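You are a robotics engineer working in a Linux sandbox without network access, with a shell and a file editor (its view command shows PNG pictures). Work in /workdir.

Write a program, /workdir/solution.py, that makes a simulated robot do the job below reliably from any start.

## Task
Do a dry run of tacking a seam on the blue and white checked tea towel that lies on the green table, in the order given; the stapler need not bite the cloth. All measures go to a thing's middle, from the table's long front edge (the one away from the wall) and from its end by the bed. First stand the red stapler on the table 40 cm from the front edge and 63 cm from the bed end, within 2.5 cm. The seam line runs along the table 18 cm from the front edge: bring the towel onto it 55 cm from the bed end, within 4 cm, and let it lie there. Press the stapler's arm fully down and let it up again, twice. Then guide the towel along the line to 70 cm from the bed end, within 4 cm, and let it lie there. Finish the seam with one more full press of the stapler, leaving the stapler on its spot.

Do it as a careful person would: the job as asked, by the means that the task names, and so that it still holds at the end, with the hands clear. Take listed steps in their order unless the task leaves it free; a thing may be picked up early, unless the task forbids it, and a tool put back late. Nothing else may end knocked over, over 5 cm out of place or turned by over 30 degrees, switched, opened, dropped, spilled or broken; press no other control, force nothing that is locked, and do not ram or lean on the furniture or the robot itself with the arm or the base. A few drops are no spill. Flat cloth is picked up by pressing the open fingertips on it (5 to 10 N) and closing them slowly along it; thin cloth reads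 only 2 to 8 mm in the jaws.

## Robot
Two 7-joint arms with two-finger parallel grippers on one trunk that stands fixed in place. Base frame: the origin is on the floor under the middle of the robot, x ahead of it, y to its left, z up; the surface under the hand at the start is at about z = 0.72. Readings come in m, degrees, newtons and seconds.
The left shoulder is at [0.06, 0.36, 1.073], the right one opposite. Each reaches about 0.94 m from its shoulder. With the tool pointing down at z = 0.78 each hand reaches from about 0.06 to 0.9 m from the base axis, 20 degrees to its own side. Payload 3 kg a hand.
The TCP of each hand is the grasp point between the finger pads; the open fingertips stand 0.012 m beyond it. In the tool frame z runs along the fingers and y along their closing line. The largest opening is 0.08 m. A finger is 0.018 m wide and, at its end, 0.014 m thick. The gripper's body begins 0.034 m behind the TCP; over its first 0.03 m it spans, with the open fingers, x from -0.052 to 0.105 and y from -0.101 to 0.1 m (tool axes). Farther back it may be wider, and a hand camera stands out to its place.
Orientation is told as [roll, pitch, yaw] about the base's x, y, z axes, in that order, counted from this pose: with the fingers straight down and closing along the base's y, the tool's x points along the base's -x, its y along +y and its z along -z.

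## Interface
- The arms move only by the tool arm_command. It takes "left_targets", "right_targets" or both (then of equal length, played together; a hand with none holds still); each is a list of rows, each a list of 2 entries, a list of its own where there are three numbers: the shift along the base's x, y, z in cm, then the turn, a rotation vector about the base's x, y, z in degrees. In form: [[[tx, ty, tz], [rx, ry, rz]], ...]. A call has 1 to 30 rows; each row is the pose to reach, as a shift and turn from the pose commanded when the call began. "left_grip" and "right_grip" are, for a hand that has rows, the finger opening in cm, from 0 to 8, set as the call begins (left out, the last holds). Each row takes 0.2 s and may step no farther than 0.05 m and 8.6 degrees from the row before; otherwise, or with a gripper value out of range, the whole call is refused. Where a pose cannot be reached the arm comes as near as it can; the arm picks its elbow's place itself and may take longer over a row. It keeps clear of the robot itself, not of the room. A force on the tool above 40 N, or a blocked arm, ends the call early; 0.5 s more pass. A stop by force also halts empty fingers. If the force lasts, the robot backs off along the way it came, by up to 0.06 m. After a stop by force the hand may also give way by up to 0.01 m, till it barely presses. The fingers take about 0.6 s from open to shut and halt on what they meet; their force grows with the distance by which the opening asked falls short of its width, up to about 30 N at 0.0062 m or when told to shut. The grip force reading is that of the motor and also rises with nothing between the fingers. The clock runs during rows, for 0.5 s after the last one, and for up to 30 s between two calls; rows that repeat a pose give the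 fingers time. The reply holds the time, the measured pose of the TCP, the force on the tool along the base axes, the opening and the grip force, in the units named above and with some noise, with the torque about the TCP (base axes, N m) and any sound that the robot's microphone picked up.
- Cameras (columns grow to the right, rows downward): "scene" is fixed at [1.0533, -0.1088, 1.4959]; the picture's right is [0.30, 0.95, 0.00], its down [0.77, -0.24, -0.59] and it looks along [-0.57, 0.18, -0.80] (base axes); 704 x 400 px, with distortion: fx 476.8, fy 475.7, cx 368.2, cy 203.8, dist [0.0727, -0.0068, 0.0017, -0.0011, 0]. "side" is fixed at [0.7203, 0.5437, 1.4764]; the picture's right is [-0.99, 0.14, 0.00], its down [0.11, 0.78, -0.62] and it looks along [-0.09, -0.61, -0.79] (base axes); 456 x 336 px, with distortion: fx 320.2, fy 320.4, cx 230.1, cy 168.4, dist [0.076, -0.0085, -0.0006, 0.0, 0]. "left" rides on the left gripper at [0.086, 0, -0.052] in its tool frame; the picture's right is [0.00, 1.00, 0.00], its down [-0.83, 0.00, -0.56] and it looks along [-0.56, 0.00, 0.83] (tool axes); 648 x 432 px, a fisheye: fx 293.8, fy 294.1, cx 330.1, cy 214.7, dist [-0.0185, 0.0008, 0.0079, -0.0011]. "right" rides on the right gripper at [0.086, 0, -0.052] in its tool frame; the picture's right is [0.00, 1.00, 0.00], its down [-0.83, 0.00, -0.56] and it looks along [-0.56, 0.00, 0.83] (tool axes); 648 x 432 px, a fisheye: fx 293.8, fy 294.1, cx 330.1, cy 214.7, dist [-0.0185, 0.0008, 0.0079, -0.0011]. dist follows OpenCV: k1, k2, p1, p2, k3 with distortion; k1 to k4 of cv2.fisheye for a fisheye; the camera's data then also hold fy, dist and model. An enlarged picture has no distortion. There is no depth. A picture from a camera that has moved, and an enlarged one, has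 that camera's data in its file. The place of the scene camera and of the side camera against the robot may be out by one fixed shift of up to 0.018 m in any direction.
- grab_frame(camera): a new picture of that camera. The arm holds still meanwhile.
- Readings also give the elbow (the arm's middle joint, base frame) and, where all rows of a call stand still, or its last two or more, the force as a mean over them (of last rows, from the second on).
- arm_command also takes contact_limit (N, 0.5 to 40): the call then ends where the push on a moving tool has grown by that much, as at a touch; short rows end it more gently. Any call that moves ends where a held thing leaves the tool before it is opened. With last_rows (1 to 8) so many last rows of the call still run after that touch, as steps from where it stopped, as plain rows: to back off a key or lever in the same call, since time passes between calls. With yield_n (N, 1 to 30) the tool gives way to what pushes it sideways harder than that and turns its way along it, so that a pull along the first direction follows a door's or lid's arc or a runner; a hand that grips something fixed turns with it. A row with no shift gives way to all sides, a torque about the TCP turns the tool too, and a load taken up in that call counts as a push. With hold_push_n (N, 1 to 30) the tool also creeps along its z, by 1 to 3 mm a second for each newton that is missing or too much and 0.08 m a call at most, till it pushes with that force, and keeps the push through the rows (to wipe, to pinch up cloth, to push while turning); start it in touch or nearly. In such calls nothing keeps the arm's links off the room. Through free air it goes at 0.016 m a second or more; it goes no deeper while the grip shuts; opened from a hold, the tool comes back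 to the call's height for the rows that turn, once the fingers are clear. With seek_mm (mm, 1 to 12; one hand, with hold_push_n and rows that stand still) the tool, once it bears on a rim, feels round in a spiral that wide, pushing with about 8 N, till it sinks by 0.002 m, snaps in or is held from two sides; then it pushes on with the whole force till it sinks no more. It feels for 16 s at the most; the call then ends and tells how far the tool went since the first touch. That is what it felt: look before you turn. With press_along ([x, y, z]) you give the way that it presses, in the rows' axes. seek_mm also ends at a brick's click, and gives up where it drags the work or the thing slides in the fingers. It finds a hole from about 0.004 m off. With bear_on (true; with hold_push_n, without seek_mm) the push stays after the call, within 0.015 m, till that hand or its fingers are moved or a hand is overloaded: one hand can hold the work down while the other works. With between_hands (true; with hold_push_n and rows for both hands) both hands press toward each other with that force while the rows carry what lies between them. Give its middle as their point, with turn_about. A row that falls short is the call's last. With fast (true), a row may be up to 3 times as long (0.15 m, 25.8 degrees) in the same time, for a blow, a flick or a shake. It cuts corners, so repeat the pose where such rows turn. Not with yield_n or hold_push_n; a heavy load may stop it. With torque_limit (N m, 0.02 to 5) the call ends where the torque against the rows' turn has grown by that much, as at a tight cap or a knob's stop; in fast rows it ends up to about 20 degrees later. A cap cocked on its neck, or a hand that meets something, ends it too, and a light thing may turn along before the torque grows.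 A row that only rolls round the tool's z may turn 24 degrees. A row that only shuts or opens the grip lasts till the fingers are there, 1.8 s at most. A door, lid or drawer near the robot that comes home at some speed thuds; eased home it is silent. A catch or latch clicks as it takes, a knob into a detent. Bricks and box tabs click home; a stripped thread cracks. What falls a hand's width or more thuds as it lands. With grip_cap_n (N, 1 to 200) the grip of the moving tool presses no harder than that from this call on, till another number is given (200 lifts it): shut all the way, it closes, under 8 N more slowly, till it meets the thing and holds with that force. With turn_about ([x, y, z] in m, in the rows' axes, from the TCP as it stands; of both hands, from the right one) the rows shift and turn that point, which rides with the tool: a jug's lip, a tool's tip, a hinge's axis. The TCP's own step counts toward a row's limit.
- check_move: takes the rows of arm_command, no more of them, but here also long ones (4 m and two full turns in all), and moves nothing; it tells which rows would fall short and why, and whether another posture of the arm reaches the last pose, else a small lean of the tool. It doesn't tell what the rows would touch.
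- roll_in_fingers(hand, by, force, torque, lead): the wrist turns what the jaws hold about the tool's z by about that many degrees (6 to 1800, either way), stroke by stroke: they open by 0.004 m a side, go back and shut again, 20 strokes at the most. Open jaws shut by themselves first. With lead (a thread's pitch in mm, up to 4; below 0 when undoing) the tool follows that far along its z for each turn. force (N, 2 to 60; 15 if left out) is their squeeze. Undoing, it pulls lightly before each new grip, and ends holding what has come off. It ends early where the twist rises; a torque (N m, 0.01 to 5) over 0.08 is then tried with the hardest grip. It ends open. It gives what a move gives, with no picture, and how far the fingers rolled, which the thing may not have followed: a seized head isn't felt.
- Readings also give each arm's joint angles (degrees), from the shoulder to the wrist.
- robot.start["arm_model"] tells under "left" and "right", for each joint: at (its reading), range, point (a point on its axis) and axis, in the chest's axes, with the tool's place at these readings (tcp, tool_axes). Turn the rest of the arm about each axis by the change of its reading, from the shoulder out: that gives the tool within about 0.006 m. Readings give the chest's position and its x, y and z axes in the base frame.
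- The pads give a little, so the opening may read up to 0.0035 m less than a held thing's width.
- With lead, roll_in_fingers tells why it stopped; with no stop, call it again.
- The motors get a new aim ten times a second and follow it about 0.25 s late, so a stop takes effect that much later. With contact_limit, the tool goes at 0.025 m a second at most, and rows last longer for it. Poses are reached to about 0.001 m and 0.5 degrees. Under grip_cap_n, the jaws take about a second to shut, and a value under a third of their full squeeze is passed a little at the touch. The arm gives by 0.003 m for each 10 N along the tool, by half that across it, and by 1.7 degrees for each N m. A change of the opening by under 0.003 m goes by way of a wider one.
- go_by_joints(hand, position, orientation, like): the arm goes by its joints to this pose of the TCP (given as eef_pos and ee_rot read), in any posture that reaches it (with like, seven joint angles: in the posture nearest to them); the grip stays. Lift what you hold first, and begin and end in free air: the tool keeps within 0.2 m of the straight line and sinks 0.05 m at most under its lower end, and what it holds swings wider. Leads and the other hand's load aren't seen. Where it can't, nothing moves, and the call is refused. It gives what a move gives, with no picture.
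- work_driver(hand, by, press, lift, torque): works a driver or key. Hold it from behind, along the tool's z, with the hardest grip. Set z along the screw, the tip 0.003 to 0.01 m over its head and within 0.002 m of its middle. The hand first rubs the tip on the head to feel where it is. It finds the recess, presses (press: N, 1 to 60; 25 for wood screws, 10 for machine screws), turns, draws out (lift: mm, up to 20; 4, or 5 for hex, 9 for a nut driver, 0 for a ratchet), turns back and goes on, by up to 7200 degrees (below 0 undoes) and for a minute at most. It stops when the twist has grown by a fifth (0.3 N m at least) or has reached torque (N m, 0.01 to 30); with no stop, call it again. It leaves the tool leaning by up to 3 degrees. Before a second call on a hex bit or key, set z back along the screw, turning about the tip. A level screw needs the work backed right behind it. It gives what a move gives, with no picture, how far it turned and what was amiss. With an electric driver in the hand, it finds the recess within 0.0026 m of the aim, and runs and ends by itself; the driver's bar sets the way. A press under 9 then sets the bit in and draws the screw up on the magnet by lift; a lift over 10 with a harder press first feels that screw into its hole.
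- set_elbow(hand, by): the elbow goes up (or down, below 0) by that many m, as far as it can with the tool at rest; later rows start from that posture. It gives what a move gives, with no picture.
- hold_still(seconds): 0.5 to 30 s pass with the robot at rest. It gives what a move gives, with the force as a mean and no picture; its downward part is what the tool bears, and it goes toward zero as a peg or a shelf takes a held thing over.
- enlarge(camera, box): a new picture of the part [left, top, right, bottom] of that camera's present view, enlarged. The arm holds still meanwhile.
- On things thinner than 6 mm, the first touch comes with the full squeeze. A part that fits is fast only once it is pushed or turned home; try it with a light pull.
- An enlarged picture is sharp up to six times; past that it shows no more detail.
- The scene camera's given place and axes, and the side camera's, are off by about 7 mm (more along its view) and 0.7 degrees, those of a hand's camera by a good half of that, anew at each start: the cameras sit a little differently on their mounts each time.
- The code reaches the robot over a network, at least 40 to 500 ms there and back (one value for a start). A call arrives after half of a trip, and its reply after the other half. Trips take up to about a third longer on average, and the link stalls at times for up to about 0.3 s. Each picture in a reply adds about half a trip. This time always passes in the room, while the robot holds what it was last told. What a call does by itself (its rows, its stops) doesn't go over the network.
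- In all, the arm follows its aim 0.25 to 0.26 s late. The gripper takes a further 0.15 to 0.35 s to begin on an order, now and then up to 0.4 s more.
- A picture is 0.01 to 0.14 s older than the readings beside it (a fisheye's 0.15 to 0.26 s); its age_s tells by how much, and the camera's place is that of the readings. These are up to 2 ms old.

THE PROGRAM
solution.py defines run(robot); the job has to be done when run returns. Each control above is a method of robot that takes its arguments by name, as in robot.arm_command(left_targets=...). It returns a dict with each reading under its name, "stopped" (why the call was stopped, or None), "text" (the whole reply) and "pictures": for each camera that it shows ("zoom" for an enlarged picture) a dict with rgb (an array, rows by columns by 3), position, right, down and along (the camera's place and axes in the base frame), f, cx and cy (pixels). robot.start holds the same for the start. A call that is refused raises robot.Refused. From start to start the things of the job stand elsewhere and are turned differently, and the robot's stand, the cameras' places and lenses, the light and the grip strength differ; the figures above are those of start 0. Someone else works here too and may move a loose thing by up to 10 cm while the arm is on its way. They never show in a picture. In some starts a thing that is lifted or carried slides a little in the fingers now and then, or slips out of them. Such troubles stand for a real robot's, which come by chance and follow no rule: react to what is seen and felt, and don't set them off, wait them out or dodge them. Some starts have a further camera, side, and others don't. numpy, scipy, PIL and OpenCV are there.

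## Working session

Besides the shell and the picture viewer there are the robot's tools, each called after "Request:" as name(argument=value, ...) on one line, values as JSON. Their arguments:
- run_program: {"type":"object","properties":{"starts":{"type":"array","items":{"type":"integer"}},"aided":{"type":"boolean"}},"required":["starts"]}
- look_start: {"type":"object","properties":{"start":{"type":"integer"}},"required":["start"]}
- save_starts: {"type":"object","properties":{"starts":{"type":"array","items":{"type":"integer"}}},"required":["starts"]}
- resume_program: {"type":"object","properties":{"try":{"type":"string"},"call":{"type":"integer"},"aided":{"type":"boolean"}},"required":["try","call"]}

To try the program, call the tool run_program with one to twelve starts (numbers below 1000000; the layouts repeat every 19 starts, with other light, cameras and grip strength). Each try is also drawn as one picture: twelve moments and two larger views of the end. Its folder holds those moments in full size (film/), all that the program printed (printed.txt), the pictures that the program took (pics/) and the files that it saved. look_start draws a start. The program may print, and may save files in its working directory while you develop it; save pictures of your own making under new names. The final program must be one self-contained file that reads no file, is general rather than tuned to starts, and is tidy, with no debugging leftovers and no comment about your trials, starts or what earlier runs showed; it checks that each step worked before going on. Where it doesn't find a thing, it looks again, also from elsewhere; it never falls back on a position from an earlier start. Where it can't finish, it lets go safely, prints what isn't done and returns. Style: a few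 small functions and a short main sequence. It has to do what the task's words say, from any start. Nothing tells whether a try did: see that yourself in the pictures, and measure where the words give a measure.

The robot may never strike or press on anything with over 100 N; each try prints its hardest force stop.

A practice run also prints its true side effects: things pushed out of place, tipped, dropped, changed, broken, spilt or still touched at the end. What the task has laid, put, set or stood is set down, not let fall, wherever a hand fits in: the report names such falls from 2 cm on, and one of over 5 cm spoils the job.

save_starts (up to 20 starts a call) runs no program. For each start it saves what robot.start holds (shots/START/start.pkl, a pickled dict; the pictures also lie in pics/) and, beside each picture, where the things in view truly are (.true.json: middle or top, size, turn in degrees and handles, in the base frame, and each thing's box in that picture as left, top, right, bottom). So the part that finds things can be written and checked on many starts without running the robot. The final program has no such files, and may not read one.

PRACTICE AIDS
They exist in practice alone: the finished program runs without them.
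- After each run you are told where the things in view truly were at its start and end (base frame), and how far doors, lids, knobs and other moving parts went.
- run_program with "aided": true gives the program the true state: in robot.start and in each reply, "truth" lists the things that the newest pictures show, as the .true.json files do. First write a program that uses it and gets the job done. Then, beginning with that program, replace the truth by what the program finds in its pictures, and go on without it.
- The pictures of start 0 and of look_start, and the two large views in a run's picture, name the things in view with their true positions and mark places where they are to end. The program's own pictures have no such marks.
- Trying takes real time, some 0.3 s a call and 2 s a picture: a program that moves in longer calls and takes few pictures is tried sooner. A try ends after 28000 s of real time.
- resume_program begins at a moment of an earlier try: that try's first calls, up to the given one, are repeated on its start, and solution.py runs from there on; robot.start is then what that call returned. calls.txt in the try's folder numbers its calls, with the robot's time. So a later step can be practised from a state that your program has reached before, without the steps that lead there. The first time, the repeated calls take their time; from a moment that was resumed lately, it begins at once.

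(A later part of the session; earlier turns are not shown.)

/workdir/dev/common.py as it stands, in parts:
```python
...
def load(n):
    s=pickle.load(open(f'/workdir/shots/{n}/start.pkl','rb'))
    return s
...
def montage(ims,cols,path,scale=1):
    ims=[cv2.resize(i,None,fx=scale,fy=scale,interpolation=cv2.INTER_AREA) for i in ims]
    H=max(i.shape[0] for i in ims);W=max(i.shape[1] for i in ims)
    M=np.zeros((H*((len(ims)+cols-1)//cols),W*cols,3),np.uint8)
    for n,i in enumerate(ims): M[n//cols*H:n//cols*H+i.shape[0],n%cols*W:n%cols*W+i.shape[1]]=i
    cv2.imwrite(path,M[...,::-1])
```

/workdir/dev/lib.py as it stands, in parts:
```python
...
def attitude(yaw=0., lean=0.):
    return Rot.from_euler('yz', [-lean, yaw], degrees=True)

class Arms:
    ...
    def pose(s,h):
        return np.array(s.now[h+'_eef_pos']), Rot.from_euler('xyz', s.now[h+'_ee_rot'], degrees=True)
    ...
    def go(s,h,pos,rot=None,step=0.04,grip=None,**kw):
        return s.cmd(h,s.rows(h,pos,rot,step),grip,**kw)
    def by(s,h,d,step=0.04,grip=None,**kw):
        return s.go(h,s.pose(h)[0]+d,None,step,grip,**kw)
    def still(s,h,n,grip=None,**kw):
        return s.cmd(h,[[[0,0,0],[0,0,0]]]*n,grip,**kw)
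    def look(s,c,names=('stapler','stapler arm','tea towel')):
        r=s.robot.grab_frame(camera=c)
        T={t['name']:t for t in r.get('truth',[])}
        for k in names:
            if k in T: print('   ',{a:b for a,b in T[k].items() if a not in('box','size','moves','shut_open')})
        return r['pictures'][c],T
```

Request:
run_program(starts=[15,16,14], aided=true)

```text
start 15: the program ran to its end; ended at 19 s after 14 calls; force stops 0; side effects: none; picture: runs/004_start15/film.png
truly, at the start (base frame, m): stapler middle [0.526, -0.23, 0.736], turned 0.0 degrees; green table top [0.767, 0.086, 0.72], turned -90.0 degrees; tea towel middle [0.61, 0.392, 0.723], its own corners [[0.443, 0.506, 0.721], [0.445, 0.501, 0.723], [0.452, 0.502, 0.724], [0.456, 0.502, 0.726]], 26% lying open; stapler arm middle [0.527, -0.23, 0.761], turned to -0.0 degrees (shut 0.0, open 9.0); ink pad middle [0.8, -0.283, 0.728], turned -90.0 degrees; index card middle [0.715, -0.133, 0.72], turned -88.0 degrees; index card middle [0.808, -0.138, 0.72], turned -94.0 degrees; rubber stamp middle [0.885, -0.143, 0.759], turned -82.0 degrees
truly, at the end (base frame, m): stapler middle [0.526, -0.23, 0.736], turned 0.0 degrees; green table top [0.767, 0.086, 0.72], turned -90.0 degrees; tea towel middle [0.581, 0.143, 0.723], its own corners [[0.415, 0.258, 0.721], [0.416, 0.253, 0.723], [0.423, 0.254, 0.724], [0.428, 0.254, 0.726]], 26% lying open; stapler arm middle [0.527, -0.23, 0.761], turned to -0.0 degrees (shut 0.0, open 9.0); ink pad middle [0.8, -0.283, 0.728], turned -90.0 degrees; index card middle [0.715, -0.133, 0.72], turned -88.0 degrees; index card middle [0.808, -0.138, 0.72], turned -94.0 degrees; rubber stamp middle [0.885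, -0.143, 0.759], turned -82.0 degrees
truly, parts that move: stapler arm turns from 0 (shut) to 9 (open) degrees: -0 at the start, -0 to -0 on the way, -0 at the end; front half of issue eighteen turns from 0 (shut) to 178 (open) degrees: -0 at the start, -0 to -0 on the way, -0 at the end
slide
t=3.0 left p=[0.6104, 0.3069, 0.7992] r=[0.1, 0.0, -90.1] F=[-0.5, 0.3, 0.8] T=[-0.03, 0.01, 0.01] o=0.0801 g=0.1 stop=None pics=[] []
t=4.0 left p=[0.609, 0.3078, 0.7554] r=[0.0, 0.0, -90.0] F=[0.2, 0.3, 0.6] T=[0.01, 0.02, 0.0] o=0.0801 g=0.0 stop=None pics=[] []
t=6.1 left p=[0.61, 0.3064, 0.7365] r=[0.0, 0.0, -90.0] F=[0.9, -0.1, 1.2] T=[-0.02, -0.01, -0.02] o=0.0801 g=0.0 stop=stopped in row 7 (left hand): the force on the tool changed by as much as was asked; the commanded pose now lies on the row's line, as far along as the tool got pics=[] []
t=7.7 left p=[0.6102, 0.3066, 0.7358] r=[0.1, 0.0, -90.0] F=[-0.8, -1.3, 6.6] T=[0.0, 0.05, 0.05] o=0.0801 g=0.1 stop=None pics=[] []
t=10.6 left p=[0.5956, 0.1825, 0.7358] r=[0.1, 0.0, -89.9] F=[0.2, 1.3, 6.6] T=[0.05, 0.04, -0.03] o=0.0801 g=0.1 stop=None pics=[] []
    {'name': 'tea towel', 'centre': [0.595, 0.268, 0.723], 'corners': [[0.761, 0.151, 0.721], [0.759, 0.379, 0.722], [0.429, 0.383, 0.721], [0.433, 0.151, 0.721]], 'top_z': 0.736, 'own_corners': [[0.429, 0.383, 0.721], [0.431, 0.378, 0.723], [0.438, 0.379, 0.724], [0.443, 0.379, 0.726]], 'lies_open': 0.27}
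t=13.8 left p=[0.5808, 0.0576, 0.7358] r=[0.0, 0.0, -89.9] F=[-0.3, 1.8, 6.5] T=[0.04, 0.08, 0.02] o=0.0801 g=0.1 stop=None pics=[] []
    {'name': 'tea towel', 'centre': [0.581, 0.143, 0.723], 'corners': [[0.746, 0.026, 0.721], [0.744, 0.254, 0.722], [0.415, 0.258, 0.721], [0.419, 0.026, 0.721]], 'top_z': 0.736, 'own_corners': [[0.415, 0.258, 0.721], [0.416, 0.253, 0.723], [0.423, 0.254, 0.724], [0.428, 0.254, 0.726]], 'lies_open': 0.26}
t=15.4 left p=[0.5809, 0.0554, 0.8328] r=[0.0, 0.0, -90.0] F=[-0.3, 0.0, -0.1] T=[-0.02, 0.02, 0.01] o=0.0801 g=0.0 stop=None pics=[] []
t=18.4 left p=[0.5092, 0.1437, 1.0013] r=[-0.2, -0.2, 0.1] F=[0.7, 0.0, 0.0] T=[0.01, 0.04, 0.0] o=0.0801 g=0.1 stop=None pics=[] []
    {'name': 'tea towel', 'centre': [0.581, 0.143, 0.723], 'corners': [[0.746, 0.026, 0.721], [0.744, 0.254, 0.722], [0.415, 0.258, 0.721], [0.419, 0.027, 0.721]], 'top_z': 0.736, 'own_corners': [[0.415, 0.258, 0.721], [0.416, 0.253, 0.723], [0.423, 0.254, 0.724], [0.428, 0.254, 0.726]], 'lies_open': 0.26}
46.9597532749176

start 16: the program ran to its end; ended at 27 s after 19 calls; force stops 0; side effects: none; picture: runs/004_start16/film.png
truly, at the start (base frame, m): stapler middle [0.435, -0.455, 0.736], turned 0.0 degrees; green table top [0.717, 0.085, 0.72], turned -90.0 degrees; tea towel middle [0.56, 0.392, 0.723], its own corners [[0.393, 0.506, 0.721], [0.395, 0.501, 0.723], [0.402, 0.502, 0.724], [0.406, 0.502, 0.726]], 26% lying open; stapler arm middle [0.436, -0.455, 0.761], turned to -0.0 degrees (shut 0.0, open 9.0); index card middle [0.635, -0.31, 0.72], turned -88.0 degrees; index card middle [0.728, -0.315, 0.72], turned -94.0 degrees; ink pad middle [0.72, -0.46, 0.728], turned -90.0 degrees; rubber stamp middle [0.805, -0.32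, 0.759], turned -82.0 degrees
truly, at the end (base frame, m): stapler middle [0.435, -0.455, 0.736], turned 0.0 degrees; green table top [0.717, 0.085, 0.72], turned -90.0 degrees; tea towel middle [0.53, 0.125, 0.724], its own corners [[0.365, 0.245, 0.721], [0.377, 0.233, 0.723], [0.384, 0.233, 0.724], [0.39, 0.231, 0.726]], 25% lying open; stapler arm middle [0.436, -0.455, 0.761], turned to -0.0 degrees (shut 0.0, open 9.0); index card middle [0.635, -0.31, 0.72], turned -88.0 degrees; index card middle [0.728, -0.315, 0.72], turned -94.0 degrees; ink pad middle [0.72, -0.46, 0.728], turned -90.0 degrees; rubber stamp middle [0.805, -0.32, 0.759], turned -82.0 degrees
truly, parts that move: stapler arm turns from 0 (shut) to 9 (open) degrees: -0 at the start, -0 to -0 on the way, -0 at the end; front half of issue eighteen turns from 0 (shut) to 178 (open) degrees: -0 at the start, -0 to -0 on the way, -0 at the end
e, as far along as the tool got pics=[] []
t=6.9 left p=[0.5603, 0.3319, 0.7355] r=[0.1, -0.1, 0.0] F=[-0.8, -0.1, 6.8] T=[0.09, 0.03, -0.02] o=0.08 g=0.0 stop=None pics=[] []
t=11.4 left p=[0.5605, 0.3318, 0.7364] r=[-0.2, -0.2, -0.2] F=[-0.4, -0.6, 7.7] T=[-0.06, 0.0, 0.0] o=0.0125 g=23.5 stop=None pics=[] []
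    {'name': 'tea towel', 'centre': [0.56, 0.375, 0.724], 'corners': [[0.708, 0.257, 0.721], [0.722, 0.483, 0.725], [0.394, 0.49, 0.721], [0.414, 0.26, 0.721]], 'top_z': 0.743, 'own_corners': [[0.394, 0.49, 0.721], [0.404, 0.479, 0.723], [0.412, 0.479, 0.724], [0.417, 0.478, 0.726]], 'lies_open': 0.24}
t=12.8 left p=[0.5596, 0.3322, 0.7454] r=[-0.1, 0.0, -0.2] F=[0.2, -0.5, 0.0] T=[0.01, -0.04, -0.04] o=0.012 g=23.3 stop=None pics=[] []
t=15.7 left p=[0.5438, 0.2076, 0.7456] r=[-0.1, 0.0, -0.2] F=[-0.3, 0.4, 0.3] T=[-0.03, 0.01, 0.01] o=0.012 g=22.8 stop=None pics=[] []
    {'name': 'tea towel', 'centre': [0.544, 0.249, 0.726], 'corners': [[0.69, 0.13, 0.721], [0.707, 0.355, 0.727], [0.379, 0.366, 0.721], [0.399, 0.136, 0.721]], 'top_z': 0.75, 'own_corners': [[0.379, 0.366, 0.721], [0.39, 0.355, 0.723], [0.397, 0.354, 0.724], [0.403, 0.353, 0.726]], 'lies_open': 0.24}
t=19.0 left p=[0.5303, 0.0826, 0.745] r=[-0.1, 0.0, -0.2] F=[0.5, 0.2, 0.2] T=[-0.02, 0.01, -0.01] o=0.012 g=23.0 stop=None pics=[] []
    {'name': 'tea towel', 'centre': [0.53, 0.126, 0.726], 'corners': [[0.677, 0.008, 0.721], [0.691, 0.234, 0.729], [0.365, 0.244, 0.721], [0.383, 0.014, 0.721]], 'top_z': 0.749, 'own_corners': [[0.365, 0.244, 0.721], [0.377, 0.232, 0.723], [0.385, 0.232, 0.724], [0.39, 0.231, 0.726]], 'lies_open': 0.24}
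t=20.5 left p=[0.5298, 0.0817, 0.741] r=[-0.1, 0.0, -0.2] F=[0.2, 1.0, 1.0] T=[-0.01, 0.05, -0.01] o=0.012 g=23.3 stop=None pics=[] []
t=23.2 left p=[0.5299, 0.0817, 0.7411] r=[-0.1, 0.0, -0.2] F=[0.4, -0.3, 0.6] T=[0.01, -0.01, 0.0] o=0.0799 g=0.0 stop=None pics=[] []
t=24.5 left p=[0.5302, 0.0829, 0.8409] r=[-0.2, -0.1, -0.2] F=[1.0, -0.1, 0.2] T=[0.02, 0.03, 0.02] o=0.0799 g=0.0 stop=None pics=[] []
t=26.1 left p=[0.4602, 0.1419, 0.9997] r=[0.2, 0.0, 0.1] F=[-0.1, 0.4, -0.5] T=[-0.03, 0.04, 0.04] o=0.0799 g=0.1 stop=None pics=[] []
    {'name': 'tea towel', 'centre': [0.53, 0.125, 0.724], 'corners': [[0.684, 0.008, 0.721], [0.692, 0.235, 0.727], [0.365, 0.245, 0.721], [0.377, 0.014, 0.721]], 'top_z': 0.743, 'own_corners': [[0.365, 0.245, 0.721], [0.377, 0.233, 0.723], [0.384, 0.233, 0.724], [0.39, 0.231, 0.726]], 'lies_open': 0.25}
92.74067687988281

start 14: the program ran to its end; ended at 31 s after 19 calls; force stops 0; side effects: none; picture: runs/004_start14/film.png
truly, at the start (base frame, m): stapler middle [0.463, -0.406, 0.736], turned 0.0 degrees; green table top [0.717, 0.085, 0.72], turned -90.0 degrees; tea towel middle [0.56, 0.392, 0.723], its own corners [[0.393, 0.506, 0.721], [0.395, 0.501, 0.723], [0.402, 0.502, 0.724], [0.406, 0.502, 0.726]], 26% lying open; stapler arm middle [0.464, -0.406, 0.761], turned to -0.0 degrees (shut 0.0, open 9.0); index card middle [0.665, -0.262, 0.72], turned -88.0 degrees; ink pad middle [0.75, -0.412, 0.728], turned -90.0 degrees; index card middle [0.758, -0.267, 0.72], turned -94.0 degrees; rubber stamp middle [0.835, -0.272, 0.759], turned -82.0 degrees
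truly, at the end (base frame, m): stapler middle [0.463, -0.406, 0.736], turned 0.0 degrees; green table top [0.717, 0.085, 0.72], turned -90.0 degrees; tea towel middle [0.534, 0.144, 0.726], its own corners [[0.409, 0.278, 0.721], [0.41, 0.273, 0.723], [0.415, 0.269, 0.724], [0.419, 0.266, 0.726]], 22% lying open; stapler arm middle [0.464, -0.406, 0.761], turned to -0.0 degrees (shut 0.0, open 9.0); index card middle [0.665, -0.262, 0.72], turned -88.0 degrees; ink pad middle [0.75, -0.412, 0.728], turned -90.0 degrees; index card middle [0.758, -0.267, 0.72], turned -94.0 degrees; rubber stamp middle [0.835, -0.272, 0.759], turned -82.0 degrees
truly, parts that move: stapler arm turns from 0 (shut) to 9 (open) degrees: -0 at the start, -0 to -0 on the way, -0 at the end; front half of issue eighteen turns from 0 (shut) to 178 (open) degrees: -0 at the start, -0 to -0 on the way, -0 at the end
 as far along as the tool got pics=[] []
t=7.7 left p=[0.5605, 0.3074, 0.7358] r=[0.1, -0.2, -89.9] F=[-1.3, 0.3, 7.8] T=[0.0, 0.13, 0.0] o=0.0801 g=0.0 stop=None pics=[] []
t=15.1 left p=[0.5615, 0.3069, 0.7359] r=[0.6, 0.0, -89.9] F=[0.0, 0.2, 7.3] T=[0.04, 0.04, 0.01] o=0.008 g=8.8 stop=None pics=[] []
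    {'name': 'tea towel', 'centre': [0.558, 0.383, 0.724], 'corners': [[0.682, 0.253, 0.724], [0.722, 0.477, 0.722], [0.395, 0.488, 0.721], [0.431, 0.26, 0.721]], 'top_z': 0.753, 'own_corners': [[0.395, 0.488, 0.721], [0.398, 0.484, 0.723], [0.404, 0.484, 0.724], [0.409, 0.482, 0.726]], 'lies_open': 0.24}
t=16.6 left p=[0.5604, 0.3073, 0.7457] r=[0.4, 0.0, -89.8] F=[0.1, 0.1, 0.6] T=[0.03, 0.0, -0.01] o=0.0074 g=7.3 stop=None pics=[] []
t=19.4 left p=[0.5451, 0.1818, 0.745] r=[0.4, 0.0, -89.8] F=[-0.5, 0.3, 0.7] T=[0.02, 0.03, -0.01] o=0.0074 g=7.8 stop=None pics=[] []
    {'name': 'tea towel', 'centre': [0.547, 0.266, 0.727], 'corners': [[0.699, 0.358, 0.722], [0.416, 0.397, 0.721], [0.399, 0.166, 0.721], [0.668, 0.133, 0.722]], 'top_z': 0.762, 'own_corners': [[0.416, 0.397, 0.721], [0.417, 0.392, 0.723], [0.422, 0.388, 0.724], [0.427, 0.386, 0.726]], 'lies_open': 0.22}
t=22.7 left p=[0.5304, 0.0576, 0.7451] r=[0.4, 0.0, -89.9] F=[-0.1, 0.1, -0.4] T=[-0.01, 0.0, -0.01] o=0.0074 g=7.6 stop=None pics=[] []
    {'name': 'tea towel', 'centre': [0.533, 0.144, 0.727], 'corners': [[0.68, 0.238, 0.722], [0.409, 0.277, 0.721], [0.384, 0.047, 0.721], [0.655, 0.012, 0.723]], 'top_z': 0.762, 'own_corners': [[0.409, 0.277, 0.721], [0.41, 0.272, 0.723], [0.414, 0.268, 0.724], [0.419, 0.266, 0.726]], 'lies_open': 0.22}
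t=24.1 left p=[0.531, 0.057, 0.741] r=[0.4, 0.0, -89.9] F=[0.2, 0.5, 0.6] T=[0.0, 0.01, 0.02] o=0.0074 g=7.6 stop=None pics=[] []
t=26.6 left p=[0.5302, 0.0573, 0.7404] r=[0.3, -0.1, -89.8] F=[-0.5, -0.6, 0.0] T=[0.0, 0.03, 0.04] o=0.0799 g=0.1 stop=None pics=[] []
t=27.8 left p=[0.5302, 0.0575, 0.8406] r=[0.3, -0.1, -89.8] F=[-0.5, -0.7, -0.8] T=[-0.02, 0.04, -0.02] o=0.0799 g=0.2 stop=None pics=[] []
t=30.8 left p=[0.4601, 0.1414, 0.9993] r=[-0.3, -0.1, 0.1] F=[0.7, 0.4, 0.4] T=[-0.01, 0.06, -0.02] o=0.0799 g=0.0 stop=None pics=[] []
    {'name': 'tea towel', 'centre': [0.534, 0.144, 0.726], 'corners': [[0.68, 0.24, 0.722], [0.409, 0.278, 0.721], [0.382, 0.048, 0.721], [0.661, 0.014, 0.723]], 'top_z': 0.759, 'own_corners': [[0.409, 0.278, 0.721], [0.41, 0.273, 0.723], [0.415, 0.269, 0.724], [0.419, 0.266, 0.726]], 'lies_open': 0.22}
103.00467944145203
```

View /workdir/runs/004_start15/film.png

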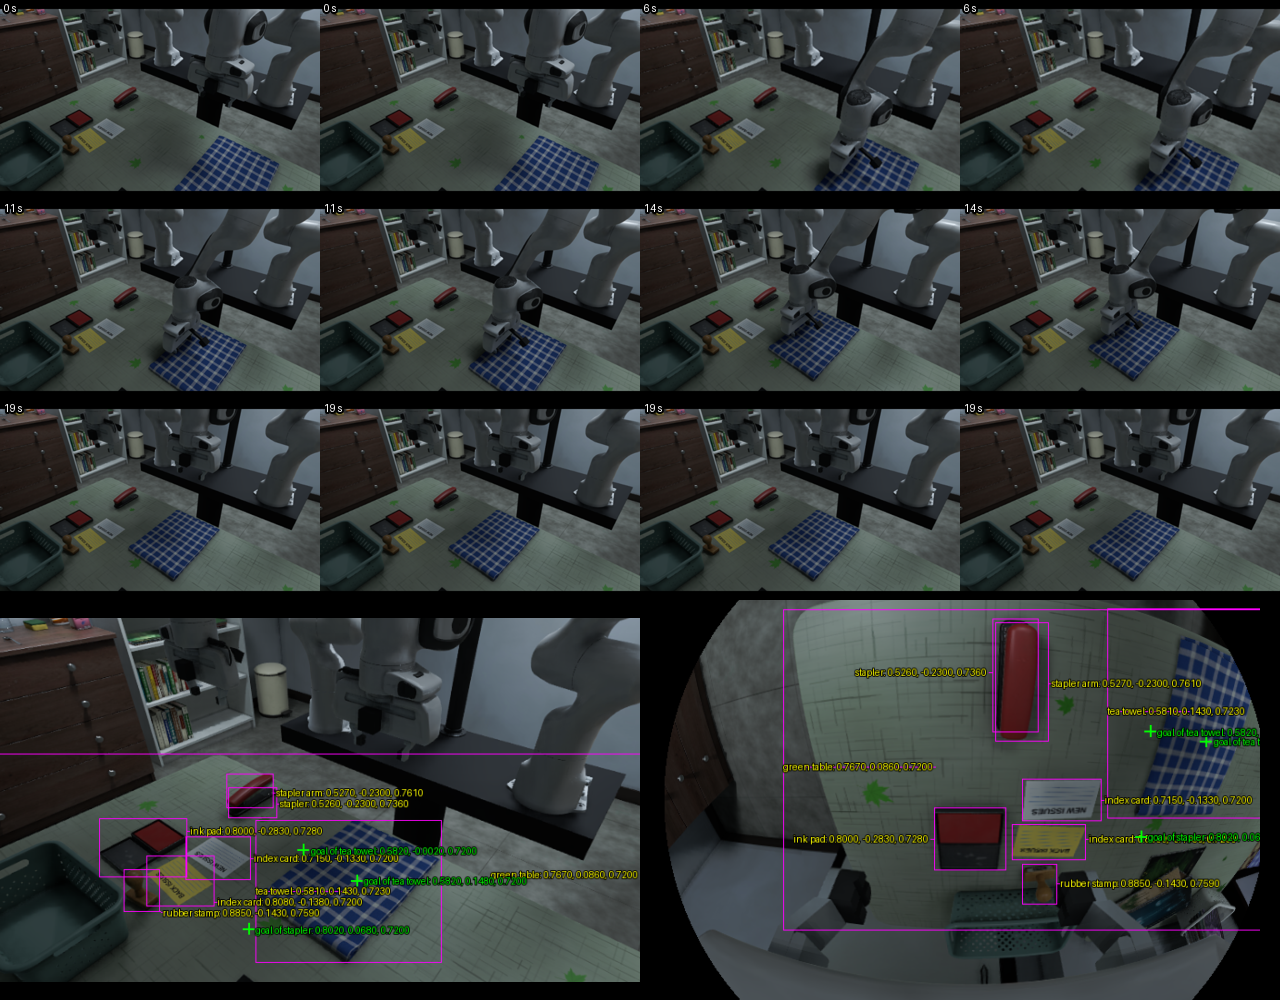

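```bash
cd /workdir; cat > dev/e3.py <<'E'
def run(robot):
    A=Arms(robot)
    T={t['name']:t for t in robot.start['truth']}
    c=np.array(T['tea towel']['centre'])
    A.go('right',[0.5,-0.4,1.05])
    R=attitude(-90)
    p=c+[0,-0.085,0]
    A.go('left',[p[0],p[1],0.80],R)
    A.go('left',[p[0],p[1],0.755],R)
    A.by('left',[0,0,-0.03],step=0.004,contact_limit=3)
    A.still('left',3,hold_push_n=5)
    A.by('left',[-0.028,-0.30,0],step=0.015,hold_push_n=5)
    for k in range(4):
        A.by('left',[0,-0.035,0],step=0.012,hold_push_n=5)
        r=robot.grab_frame(camera='right')
        for t in r['truth']:
            if t['name'] in('index card','tea towel'): print(t['name'],t['centre'],t.get('yaw'),t.get('corners'))
    A.by('left',[0,0,0.1])
E
cat dev/lib.py dev/e3.py > solution.py
```

```text
(no output)
```

Request:
run_program(starts=[15], aided=true)

```text
start 15: the program ran to its end; ended at 21 s after 15 calls; force stops 0; side effects: none; picture: runs/005_start15/film.png
truly, at the start (base frame, m): stapler middle [0.526, -0.23, 0.736], turned 0.0 degrees; green table top [0.767, 0.086, 0.72], turned -90.0 degrees; tea towel middle [0.61, 0.392, 0.723], its own corners [[0.443, 0.506, 0.721], [0.445, 0.501, 0.723], [0.452, 0.502, 0.724], [0.456, 0.502, 0.726]], 26% lying open; stapler arm middle [0.527, -0.23, 0.761], turned to -0.0 degrees (shut 0.0, open 9.0); ink pad middle [0.8, -0.283, 0.728], turned -90.0 degrees; index card middle [0.715, -0.133, 0.72], turned -88.0 degrees; index card middle [0.808, -0.138, 0.72], turned -94.0 degrees; rubber stamp middle [0.885, -0.143, 0.759], turned -82.0 degrees
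truly, at the end (base frame, m): stapler middle [0.526, -0.23, 0.736], turned 0.0 degrees; green table top [0.767, 0.086, 0.72], turned -90.0 degrees; tea towel middle [0.583, -0.047, 0.723], its own corners [[0.417, 0.067, 0.721], [0.419, 0.063, 0.723], [0.425, 0.064, 0.724], [0.43, 0.064, 0.726]], 27% lying open; stapler arm middle [0.527, -0.23, 0.761], turned to -0.0 degrees (shut 0.0, open 9.0); index card middle [0.715, -0.165, 0.72], turned -90.0 degrees; index card middle [0.808, -0.138, 0.72], turned -94.0 degrees; ink pad middle [0.8, -0.283, 0.728], turned -90.0 degrees; rubber stamp middle [0.885, -0.143, 0.759], turned -82.0 degrees; plastic basket middle [1.015, -0.193, 0.769], turned -88.0 degrees
truly, parts that move: stapler arm turns from 0 (shut) to 9 (open) degrees: -0 at the start, -0 to -0 on the way, -0 at the end; front half of issue eighteen turns from 0 (shut) to 178 (open) degrees: -0 at the start, -0 to -0 on the way, -0 at the end
001, -0.3992, 1.0484] r=[0.0, 0.0, 0.0] F=[0.4, 0.1, -0.6] T=[-0.03, 0.01, 0.03] o=0.0802 g=0.0 stop=None pics=[] []
t=5.2 left p=[0.6096, 0.3076, 0.7996] r=[0.0, 0.1, -90.1] F=[0.2, 0.0, 0.4] T=[0.03, 0.01, 0.01] o=0.0801 g=0.0 stop=None pics=[] []
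t=6.2 left p=[0.6097, 0.308, 0.7549] r=[-0.1, 0.1, -89.8] F=[-0.6, -0.4, 0.0] T=[0.01, 0.0, -0.01] o=0.0801 g=0.1 stop=None pics=[] []
t=8.3 left p=[0.6103, 0.3061, 0.7365] r=[0.0, 0.1, -89.8] F=[0.6, 0.5, 1.0] T=[0.01, -0.01, 0.04] o=0.0801 g=0.1 stop=stopped in row 7 (left hand): the force on the tool changed by as much as was asked; the commanded pose now lies on the row's line, as far along as the tool got pics=[] []
t=9.5 left p=[0.6108, 0.3062, 0.736] r=[0.0, 0.1, -89.8] F=[0.0, -0.8, 5.3] T=[0.01, 0.03, 0.02] o=0.0801 g=0.1 stop=None pics=[] []
t=14.4 left p=[0.5828, 0.0063, 0.736] r=[0.0, 0.1, -89.8] F=[0.1, 1.8, 5.0] T=[0.01, 0.01, -0.01] o=0.0801 g=0.0 stop=None pics=[] []
t=15.6 left p=[0.5824, -0.0283, 0.736] r=[0.0, 0.1, -89.8] F=[0.0, 1.5, 5.3] T=[0.03, 0.01, -0.02] o=0.0801 g=0.1 stop=None pics=[] []
tea towel [0.582, 0.058, 0.723] None [[0.748, -0.06, 0.721], [0.746, 0.168, 0.722], [0.417, 0.172, 0.721], [0.42, -0.059, 0.721]]
index card [0.715, -0.133, 0.72] -88.0 None
index card [0.808, -0.138, 0.72] -94.0 None
t=17.0 left p=[0.5828, -0.0627, 0.7361] r=[0.1, 0.1, -89.8] F=[0.7, 1.9, 3.8] T=[0.04, 0.03, -0.07] o=0.0801 g=0.1 stop=None pics=[] []
tea towel [0.583, 0.023, 0.723] None [[0.748, -0.094, 0.721], [0.746, 0.134, 0.722], [0.417, 0.137, 0.721], [0.421, -0.094, 0.721]]
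index card [0.715, -0.134, 0.72] -88.0 None
index card [0.808, -0.138, 0.72] -94.0 None
t=18.5 left p=[0.583, -0.0981, 0.7358] r=[0.0, 0.1, -89.8] F=[-0.2, 0.5, 4.2] T=[0.01, -0.01, 0.01] o=0.0801 g=0.1 stop=None pics=[] []
tea towel [0.583, -0.012, 0.723] None [[0.748, -0.13, 0.721], [0.747, 0.098, 0.722], [0.417, 0.103, 0.721], [0.421, -0.129, 0.721]]
index card [0.715, -0.142, 0.72] -89.0 None
index card [0.808, -0.138, 0.72] -94.0 None
t=19.9 left p=[0.5836, -0.133, 0.736] r=[0.0, 0.1, -89.8] F=[0.6, 0.9, 4.3] T=[0.0, 0.01, 0.0] o=0.0801 g=0.1 stop=None pics=[] []
tea towel [0.583, -0.047, 0.723] None [[0.749, -0.164, 0.721], [0.747, 0.064, 0.722], [0.417, 0.067, 0.721], [0.421, -0.164, 0.721]]
index card [0.715, -0.165, 0.72] -90.0 None
index card [0.808, -0.138, 0.72] -94.0 None
t=21.3 left p=[0.5808, -0.1349, 0.8318] r=[-0.1, 0.1, -89.8] F=[0.9, -0.1, -0.8] T=[-0.01, -0.01, -0.05] o=0.0801 g=0.0 stop=None pics=[] []
```

```bash
cd /workdir; cat > dev/e4.py <<'E'
def run(robot):
    import builtins
    A=Arms(robot)
    T={t['name']:t for t in robot.start['truth']}
    pr=builtins.print
    globals()['print']=lambda *a,**k:None
    out={'T':T}
    def eye(h,p,lean):
        R=attitude(0,lean)
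        tgt=np.array(p)-R.apply([-0.086,0,0.052])
        A.go(h,tgt,R)
        if np.linalg.norm(A.pose(h)[0]-tgt)>0.005: pr('short',h,tgt,A.pose(h)[0],A.now['stopped'])
        return A.look(h,[])[0]
    out['oR']=eye('right',[0.33,-0.22,1.17],-5)
    out['oL']=eye('left',[0.30,0.36,1.17],-5)
    t=T['green table']['top']; f=t[0]-.3565; e=t[1]+.6105
    out['corner']=eye('left',[f,e-0.03,1.0],-10)
    out['mid']=eye('left',[f,e-0.55,1.0],-10)
    c=T['tea towel']['centre']
    out['towel']=eye('left',[c[0]-0.09,c[1],1.14],-10)
    c=T['stapler']['centre']
    out['stap']=eye('right',[c[0]-0.125,c[1],0.97],5)
    R=attitude(0,20)
    A.go('right',[c[0]-0.005,c[1],0.72+0.096],R)
    out['pre']=A.look('right',[])[0]
    out['T2']=A.look('right',[])[1]
    pr(T['stapler']['centre'],out['T2']['stapler']['centre'])
    pickle.dump(out,open('pics.pkl','wb'))
E
cat dev/lib.py dev/e4.py > solution.py
```

```text
(no output)
```

Request:
run_program(starts=[19,20,22,24,25,29,32,35], aided=true)

```text
start 19: the program ran to its end; ended at 19 s after 15 calls; force stops 0; side effects: none; picture: runs/006_start19/film.png
truly, at the start (base frame, m): stapler middle [0.708, -0.157, 0.736], turned 0.0 degrees; green table top [0.767, 0.035, 0.72], turned -90.0 degrees; tea towel middle [0.61, 0.342, 0.723], its own corners [[0.443, 0.456, 0.721], [0.445, 0.451, 0.723], [0.452, 0.452, 0.724], [0.456, 0.452, 0.726]], 26% lying open; stapler arm middle [0.709, -0.157, 0.761], turned to -0.0 degrees (shut 0.0, open 9.0); index card middle [0.715, -0.274, 0.72], turned -88.0 degrees; index card middle [0.808, -0.279, 0.72], turned -94.0 degrees; ink pad middle [0.8, -0.424, 0.728], turned -90.0 degrees; rubber stamp middle [0.885, -0.284, 0.759], turned -82.0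 degrees
truly, at the end (base frame, m): stapler middle [0.708, -0.157, 0.736], turned 0.0 degrees; green table top [0.767, 0.035, 0.72], turned -90.0 degrees; tea towel middle [0.61, 0.342, 0.723], its own corners [[0.443, 0.456, 0.721], [0.445, 0.451, 0.723], [0.452, 0.452, 0.724], [0.456, 0.452, 0.726]], 26% lying open; stapler arm middle [0.709, -0.157, 0.761], turned to -0.0 degrees (shut 0.0, open 9.0); index card middle [0.715, -0.274, 0.72], turned -88.0 degrees; index card middle [0.808, -0.279, 0.72], turned -94.0 degrees; rubber stamp middle [0.885, -0.284, 0.759], turned -82.0 degrees; ink pad middle [0.8, -0.424, 0.728], turned -90.0 degrees; plastic basket middle [1.015, -0.334, 0.769], turned -88.0 degrees
truly, parts that move: stapler arm turns from 0 (shut) to 9 (open) degrees: -0 at the start, -0 to -0 on the way, -0 at the end
[0.708, -0.157, 0.736] [0.708, -0.157, 0.736]

start 20: the program ran to its end; ended at 17 s after 15 calls; force stops 0; side effects: none; picture: runs/006_start20/film.png
truly, at the start (base frame, m): stapler middle [0.459, -0.118, 0.736], turned 0.0 degrees; green table top [0.716, 0.036, 0.72], turned -90.0 degrees; tea towel middle [0.56, 0.342, 0.723], its own corners [[0.393, 0.456, 0.721], [0.395, 0.451, 0.723], [0.402, 0.452, 0.724], [0.406, 0.452, 0.726]], 26% lying open; stapler arm middle [0.46, -0.118, 0.761], turned to -0.0 degrees (shut 0.0, open 9.0); index card middle [0.565, -0.36, 0.72], turned -88.0 degrees; index card middle [0.658, -0.365, 0.72], turned -94.0 degrees; rubber stamp middle [0.735, -0.37, 0.759], turned -82.0 degrees; ink pad middle [0.65, -0.51, 0.728], turned -90.0 degrees; plastic basket middle [0.865, -0.42, 0.769], turned -88.0 degrees
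truly, at the end (base frame, m): stapler middle [0.459, -0.118, 0.736], turned 0.0 degrees; green table top [0.716, 0.036, 0.72], turned -90.0 degrees; tea towel middle [0.56, 0.342, 0.723], its own corners [[0.393, 0.456, 0.721], [0.395, 0.451, 0.723], [0.402, 0.452, 0.724], [0.406, 0.452, 0.726]], 26% lying open; stapler arm middle [0.46, -0.118, 0.761], turned to -0.0 degrees (shut 0.0, open 9.0); index card middle [0.565, -0.36, 0.72], turned -88.0 degrees; index card middle [0.658, -0.365, 0.72], turned -94.0 degrees; rubber stamp middle [0.735, -0.37, 0.759], turned -82.0 degrees; ink pad middle [0.65, -0.51, 0.728], turned -90.0 degrees
truly, parts that move: stapler arm turns from 0 (shut) to 9 (open) degrees: -0 at the start, -0 to -0 on the way, -0 at the end
[0.459, -0.118, 0.736] [0.459, -0.118, 0.736]

start 22: the program ran to its end; ended at 16 s after 15 calls; force stops 0; side effects: none; picture: runs/006_start22/film.png
truly, at the start (base frame, m): stapler middle [0.487, 0.014, 0.736], turned 0.0 degrees; green table top [0.767, 0.135, 0.72], turned -90.0 degrees; tea towel middle [0.61, 0.442, 0.723], its own corners [[0.443, 0.556, 0.721], [0.445, 0.551, 0.723], [0.452, 0.552, 0.724], [0.456, 0.552, 0.726]], 26% lying open; stapler arm middle [0.488, 0.014, 0.761], turned to -0.0 degrees (shut 0.0, open 9.0); index card middle [0.715, -0.128, 0.72], turned -88.0 degrees; ink pad middle [0.8, -0.278, 0.728], turned -90.0 degrees; index card middle [0.808, -0.133, 0.72], turned -94.0 degrees; rubber stamp middle [0.885, -0.138, 0.759], turned -82.0 degrees
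truly, at the end (base frame, m): stapler middle [0.487, 0.014, 0.736], turned 0.0 degrees; green table top [0.767, 0.135, 0.72], turned -90.0 degrees; tea towel middle [0.61, 0.442, 0.723], its own corners [[0.443, 0.556, 0.721], [0.445, 0.551, 0.723], [0.452, 0.552, 0.724], [0.456, 0.552, 0.726]], 26% lying open; stapler arm middle [0.488, 0.014, 0.761], turned to -0.0 degrees (shut 0.0, open 9.0); index card middle [0.715, -0.128, 0.72], turned -88.0 degrees; index card middle [0.808, -0.133, 0.72], turned -94.0 degrees; ink pad middle [0.8, -0.278, 0.728], turned -90.0 degrees; rubber stamp middle [0.885, -0.138, 0.759], turned -82.0 degrees
truly, parts that move: stapler arm turns from 0 (shut) to 9 (open) degrees: -0 at the start, -0 to -0 on the way, -0 at the end
[0.487, 0.014, 0.736] [0.487, 0.014, 0.736]

start 24: the program ran to its end; ended at 18 s after 15 calls; force stops 0; side effects: none; picture: runs/006_start24/film.png
truly, at the start (base frame, m): stapler middle [0.626, -0.134, 0.736], turned 0.0 degrees; green table top [0.717, 0.085, 0.72], turned -90.0 degrees; tea towel middle [0.56, 0.392, 0.723], its own corners [[0.393, 0.506, 0.721], [0.395, 0.501, 0.723], [0.402, 0.502, 0.724], [0.406, 0.502, 0.726]], 26% lying open; stapler arm middle [0.627, -0.134, 0.761], turned to -0.0 degrees (shut 0.0, open 9.0); index card middle [0.557, -0.31, 0.72], turned -88.0 degrees; index card middle [0.65, -0.315, 0.72], turned -94.0 degrees; rubber stamp middle [0.727, -0.32, 0.759], turned -82.0 degrees; ink pad middle [0.642, -0.46, 0.728], turned -90.0 degrees; plastic basket middle [0.857, -0.37, 0.769], turned -88.0 degrees; front half of issue eighteen middle [0.95, 0.245, 0.724], turned to -0.0 degrees (shut 0.0, open 178.0); magazine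 middle [0.95, 0.245, 0.721], turned -87.0 degrees
truly, at the end (base frame, m): stapler middle [0.626, -0.134, 0.736], turned 0.0 degrees; green table top [0.717, 0.085, 0.72], turned -90.0 degrees; tea towel middle [0.56, 0.392, 0.723], its own corners [[0.393, 0.506, 0.721], [0.395, 0.501, 0.723], [0.402, 0.502, 0.724], [0.406, 0.502, 0.726]], 26% lying open; stapler arm middle [0.627, -0.134, 0.761], turned to -0.0 degrees (shut 0.0, open 9.0); index card middle [0.65, -0.315, 0.72], turned -94.0 degrees; index card middle [0.557, -0.31, 0.72], turned -88.0 degrees; rubber stamp middle [0.727, -0.32, 0.759], turned -82.0 degrees; plastic basket middle [0.857, -0.37, 0.769], turned -88.0 degrees; ink pad middle [0.642, -0.46, 0.728], turned -90.0 degrees
truly, parts that move: stapler arm turns from 0 (shut) to 9 (open) degrees: -0 at the start, -0 to -0 on the way, -0 at the end; front half of issue eighteen turns from 0 (shut) to 178 (open) degrees: -0 at the start, -0 to -0 on the way, -0 at the end
[0.626, -0.134, 0.736] [0.626, -0.134, 0.736]

start 25: the program ran to its end; ended at 18 s after 15 calls; force stops 0; side effects: none; picture: runs/006_start25/film.png
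truly, at the start (base frame, m): stapler middle [0.539, -0.472, 0.736], turned 0.0 degrees; green table top [0.667, 0.035, 0.72], turned -90.0 degrees; tea towel middle [0.51, 0.342, 0.723], its own corners [[0.343, 0.456, 0.721], [0.345, 0.451, 0.723], [0.352, 0.452, 0.724], [0.356, 0.452, 0.726]], 26% lying open; stapler arm middle [0.54, -0.472, 0.761], turned to -0.0 degrees (shut 0.0, open 9.0); index card middle [0.663, -0.36, 0.72], turned -88.0 degrees; index card middle [0.756, -0.365, 0.72], turned -94.0 degrees; ink pad middle [0.748, -0.51, 0.728], turned -90.0 degrees; rubber stamp middle [0.833, -0.37, 0.759], turned -82.0 degrees; front half of issue eighteen middle [0.9, 0.195, 0.724], turned to -0.0 degrees (shut 0.0, open 178.0); magazine middle [0.9, 0.195, 0.721], turned -87.0 degrees; front half of issue sixteen middle [0.976, 0.165, 0.734], turned to -0.0 degrees (shut 0.0, open 178.0); magazine middle [0.976, 0.165, 0.731], turned -138.0 degrees; front half of issue seventeen middle [0.983, 0.214, 0.729], turned to -0.0 degrees (shut 0.0, open 178.0); magazine middle [0.983, 0.214, 0.726], turned -118.0 degrees; front half of issue fourteen middle [1.019, 0.237, 0.744], turned to -0.0 degrees (shut 0.0, open 178.0)
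truly, at the end (base frame, m): stapler middle [0.539, -0.472, 0.736], turned 0.0 degrees; green table top [0.667, 0.035, 0.72], turned -90.0 degrees; tea towel middle [0.51, 0.342, 0.723], its own corners [[0.343, 0.456, 0.721], [0.345, 0.451, 0.723], [0.352, 0.452, 0.724], [0.356, 0.452, 0.726]], 26% lying open; stapler arm middle [0.54, -0.472, 0.761], turned to -0.0 degrees (shut 0.0, open 9.0); index card middle [0.663, -0.36, 0.72], turned -88.0 degrees; ink pad middle [0.748, -0.51, 0.728], turned -90.0 degrees; index card middle [0.756, -0.365, 0.72], turned -94.0 degrees; rubber stamp middle [0.833, -0.37, 0.759], turned -82.0 degrees; plastic basket middle [0.963, -0.42, 0.769], turned -88.0 degrees
truly, parts that move: stapler arm turns from 0 (shut) to 9 (open) degrees: -0 at the start, -0 to -0 on the way, -0 at the end; front half of issue eighteen turns from 0 (shut) to 178 (open) degrees: -0 at the start, -0 to -0 on the way, -0 at the end; front half of issue sixteen turns from 0 (shut) to 178 (open) degrees: -0 at the start, -0 to -0 on the way, -0 at the end; front half of issue seventeen turns from 0 (shut) to 178 (open) degrees: -0 at the start, -0 to -0 on the way, -0 at the end; front half of issue fourteen turns from 0 (shut) to 178 (open) degrees: -0 at the start, -0 to -0 on the way, -0 at the end; front half of issue fifteen turns from 0 (shut) to 178 (open) degrees: -0 at the start, -0 to -0 on the way, -0 at the end
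[0.539, -0.472, 0.736] [0.539, -0.472, 0.736]

start 29: the program ran to its end; ended at 18 s after 15 calls; force stops 0; side effects: none; picture: runs/006_start29/film.png
truly, at the start (base frame, m): stapler middle [0.408, -0.031, 0.736], turned 0.0 degrees; green table top [0.717, 0.135, 0.72], turned -90.0 degrees; tea towel middle [0.56, 0.442, 0.723], its own corners [[0.393, 0.556, 0.721], [0.395, 0.551, 0.723], [0.402, 0.552, 0.724], [0.406, 0.552, 0.726]], 26% lying open; stapler arm middle [0.409, -0.031, 0.761], turned to -0.0 degrees (shut 0.0, open 9.0); index card middle [0.665, -0.195, 0.72], turned -88.0 degrees; index card middle [0.758, -0.2, 0.72], turned -94.0 degrees; ink pad middle [0.75, -0.345, 0.728], turned -90.0 degrees; rubber stamp middle [0.835, -0.205, 0.759], turned -82.0 degrees
truly, at the end (base frame, m): stapler middle [0.408, -0.031, 0.736], turned 0.0 degrees; green table top [0.717, 0.135, 0.72], turned -90.0 degrees; tea towel middle [0.56, 0.442, 0.723], its own corners [[0.393, 0.556, 0.721], [0.395, 0.551, 0.723], [0.402, 0.552, 0.724], [0.406, 0.552, 0.726]], 26% lying open; stapler arm middle [0.409, -0.031, 0.761], turned to -0.0 degrees (shut 0.0, open 9.0); index card middle [0.665, -0.195, 0.72], turned -88.0 degrees; index card middle [0.758, -0.2, 0.72], turned -94.0 degrees
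truly, parts that move: stapler arm turns from 0 (shut) to 9 (open) degrees: -0 at the start, -0 to -0 on the way, -0 at the end
[0.408, -0.031, 0.736] [0.408, -0.031, 0.736]

start 32: the program ran to its end; ended at 16 s after 15 calls; force stops 0; side effects: none; picture: runs/006_start32/film.png
truly, at the start (base frame, m): stapler middle [0.659, 0.026, 0.736], turned 0.0 degrees; green table top [0.667, 0.135, 0.72], turned -90.0 degrees; tea towel middle [0.51, 0.442, 0.723], its own corners [[0.343, 0.556, 0.721], [0.345, 0.551, 0.723], [0.352, 0.552, 0.724], [0.356, 0.552, 0.726]], 26% lying open; stapler arm middle [0.66, 0.026, 0.761], turned to -0.0 degrees (shut 0.0, open 9.0); ink pad middle [0.7, -0.219, 0.728], turned -90.0 degrees; rubber stamp middle [0.785, -0.079, 0.759], turned -82.0 degrees; index card middle [0.615, -0.069, 0.72], turned -88.0 degrees; index card middle [0.708, -0.074, 0.72], turned -94.0 degrees; plastic basket middle [0.915, -0.129, 0.769], turned -88.0 degrees; front half of issue eighteen middle [0.9, 0.295, 0.724], turned to -0.0 degrees (shut 0.0, open 178.0); magazine middle [0.9, 0.295, 0.721], turned -87.0 degrees
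truly, at the end (base frame, m): stapler middle [0.659, 0.026, 0.736], turned 0.0 degrees; green table top [0.667, 0.135, 0.72], turned -90.0 degrees; tea towel middle [0.51, 0.442, 0.723], its own corners [[0.343, 0.556, 0.721], [0.345, 0.551, 0.723], [0.352, 0.552, 0.724], [0.356, 0.552, 0.726]], 26% lying open; stapler arm middle [0.66, 0.026, 0.761], turned to -0.0 degrees (shut 0.0, open 9.0); index card middle [0.615, -0.069, 0.72], turned -88.0 degrees; index card middle [0.708, -0.074, 0.72], turned -94.0 degrees; rubber stamp middle [0.785, -0.079, 0.759], turned -82.0 degrees; ink pad middle [0.7, -0.219, 0.728], turned -90.0 degrees; plastic basket middle [0.915, -0.129, 0.769], turned -88.0 degrees; front half of issue eighteen middle [0.9, 0.295, 0.724], turned to -0.0 degrees (shut 0.0, open 178.0); magazine middle [0.9, 0.295, 0.721], turned -87.0 degrees; front half of issue sixteen middle [0.976, 0.265, 0.734], turned to -0.0 degrees (shut 0.0, open 178.0); magazine middle [0.976, 0.265, 0.731], turned -138.0 degrees; front half of issue seventeen middle [0.983, 0.314, 0.729], turned to -0.0 degrees (shut 0.0, open 178.0); magazine middle [0.983, 0.314, 0.726], turned -118.0 degrees
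truly, parts that move: stapler arm turns from 0 (shut) to 9 (open) degrees: -0 at the start, -0 to -0 on the way, -0 at the end; front half of issue eighteen turns from 0 (shut) to 178 (open) degrees: -0 at the start, -0 to -0 on the way, -0 at the end; front half of issue sixteen turns from 0 (shut) to 178 (open) degrees: -0 at the start, -0 to -0 on the way, -0 at the end; front half of issue seventeen turns from 0 (shut) to 178 (open) degrees: -0 at the start, -0 to -0 on the way, -0 at the end
[0.659, 0.026, 0.736] [0.659, 0.026, 0.736]

start 35: the program ran to its end; ended at 25 s after 15 calls; force stops 0; side effects: none; picture: runs/006_start35/film.png
truly, at the start (base frame, m): stapler middle [0.435, -0.455, 0.736], turned 0.0 degrees; green table top [0.717, 0.085, 0.72], turned -90.0 degrees; tea towel middle [0.56, 0.392, 0.723], its own corners [[0.393, 0.506, 0.721], [0.395, 0.501, 0.723], [0.402, 0.502, 0.724], [0.406, 0.502, 0.726]], 26% lying open; stapler arm middle [0.436, -0.455, 0.761], turned to -0.0 degrees (shut 0.0, open 9.0); index card middle [0.635, -0.31, 0.72], turned -88.0 degrees; index card middle [0.728, -0.315, 0.72], turned -94.0 degrees; ink pad middle [0.72, -0.46, 0.728], turned -90.0 degrees; rubber stamp middle [0.805, -0.32, 0.759], turned -82.0 degrees
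truly, at the end (base frame, m): stapler middle [0.435, -0.455, 0.736], turned 0.0 degrees; green table top [0.717, 0.085, 0.72], turned -90.0 degrees; tea towel middle [0.56, 0.392, 0.723], its own corners [[0.393, 0.506, 0.721], [0.395, 0.501, 0.723], [0.402, 0.502, 0.724], [0.406, 0.502, 0.726]], 26% lying open; stapler arm middle [0.436, -0.455, 0.761], turned to -0.0 degrees (shut 0.0, open 9.0); index card middle [0.635, -0.31, 0.72], turned -88.0 degrees; ink pad middle [0.72, -0.46, 0.728], turned -90.0 degrees; index card middle [0.728, -0.315, 0.72], turned -94.0 degrees; rubber stamp middle [0.805, -0.32, 0.759], turned -82.0 degrees
truly, parts that move: stapler arm turns from 0 (shut) to 9 (open) degrees: -0 at the start, -0 to -0 on the way, -0 at the end
[0.435, -0.455, 0.736] [0.435, -0.455, 0.736]
```

```bash
cd /workdir; python3 - <<'E'
import sys; sys.path.insert(0,'dev')
from common import *
ims=[]
for n in [19,24,35]:
    D=pickle.load(open(f'runs/006_start{n}/pics.pkl','rb'))
    ims+=[D[k]['rgb'] for k in ['oR','oL','corner','mid','towel','stap','pre']]+[np.zeros((9,9,3),np.uint8)]
montage([np.clip(i*1.5,0,255).astype(np.uint8) for i in ims],4,'dev/o.png',0.55)
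E
```

```text
(no output)
```

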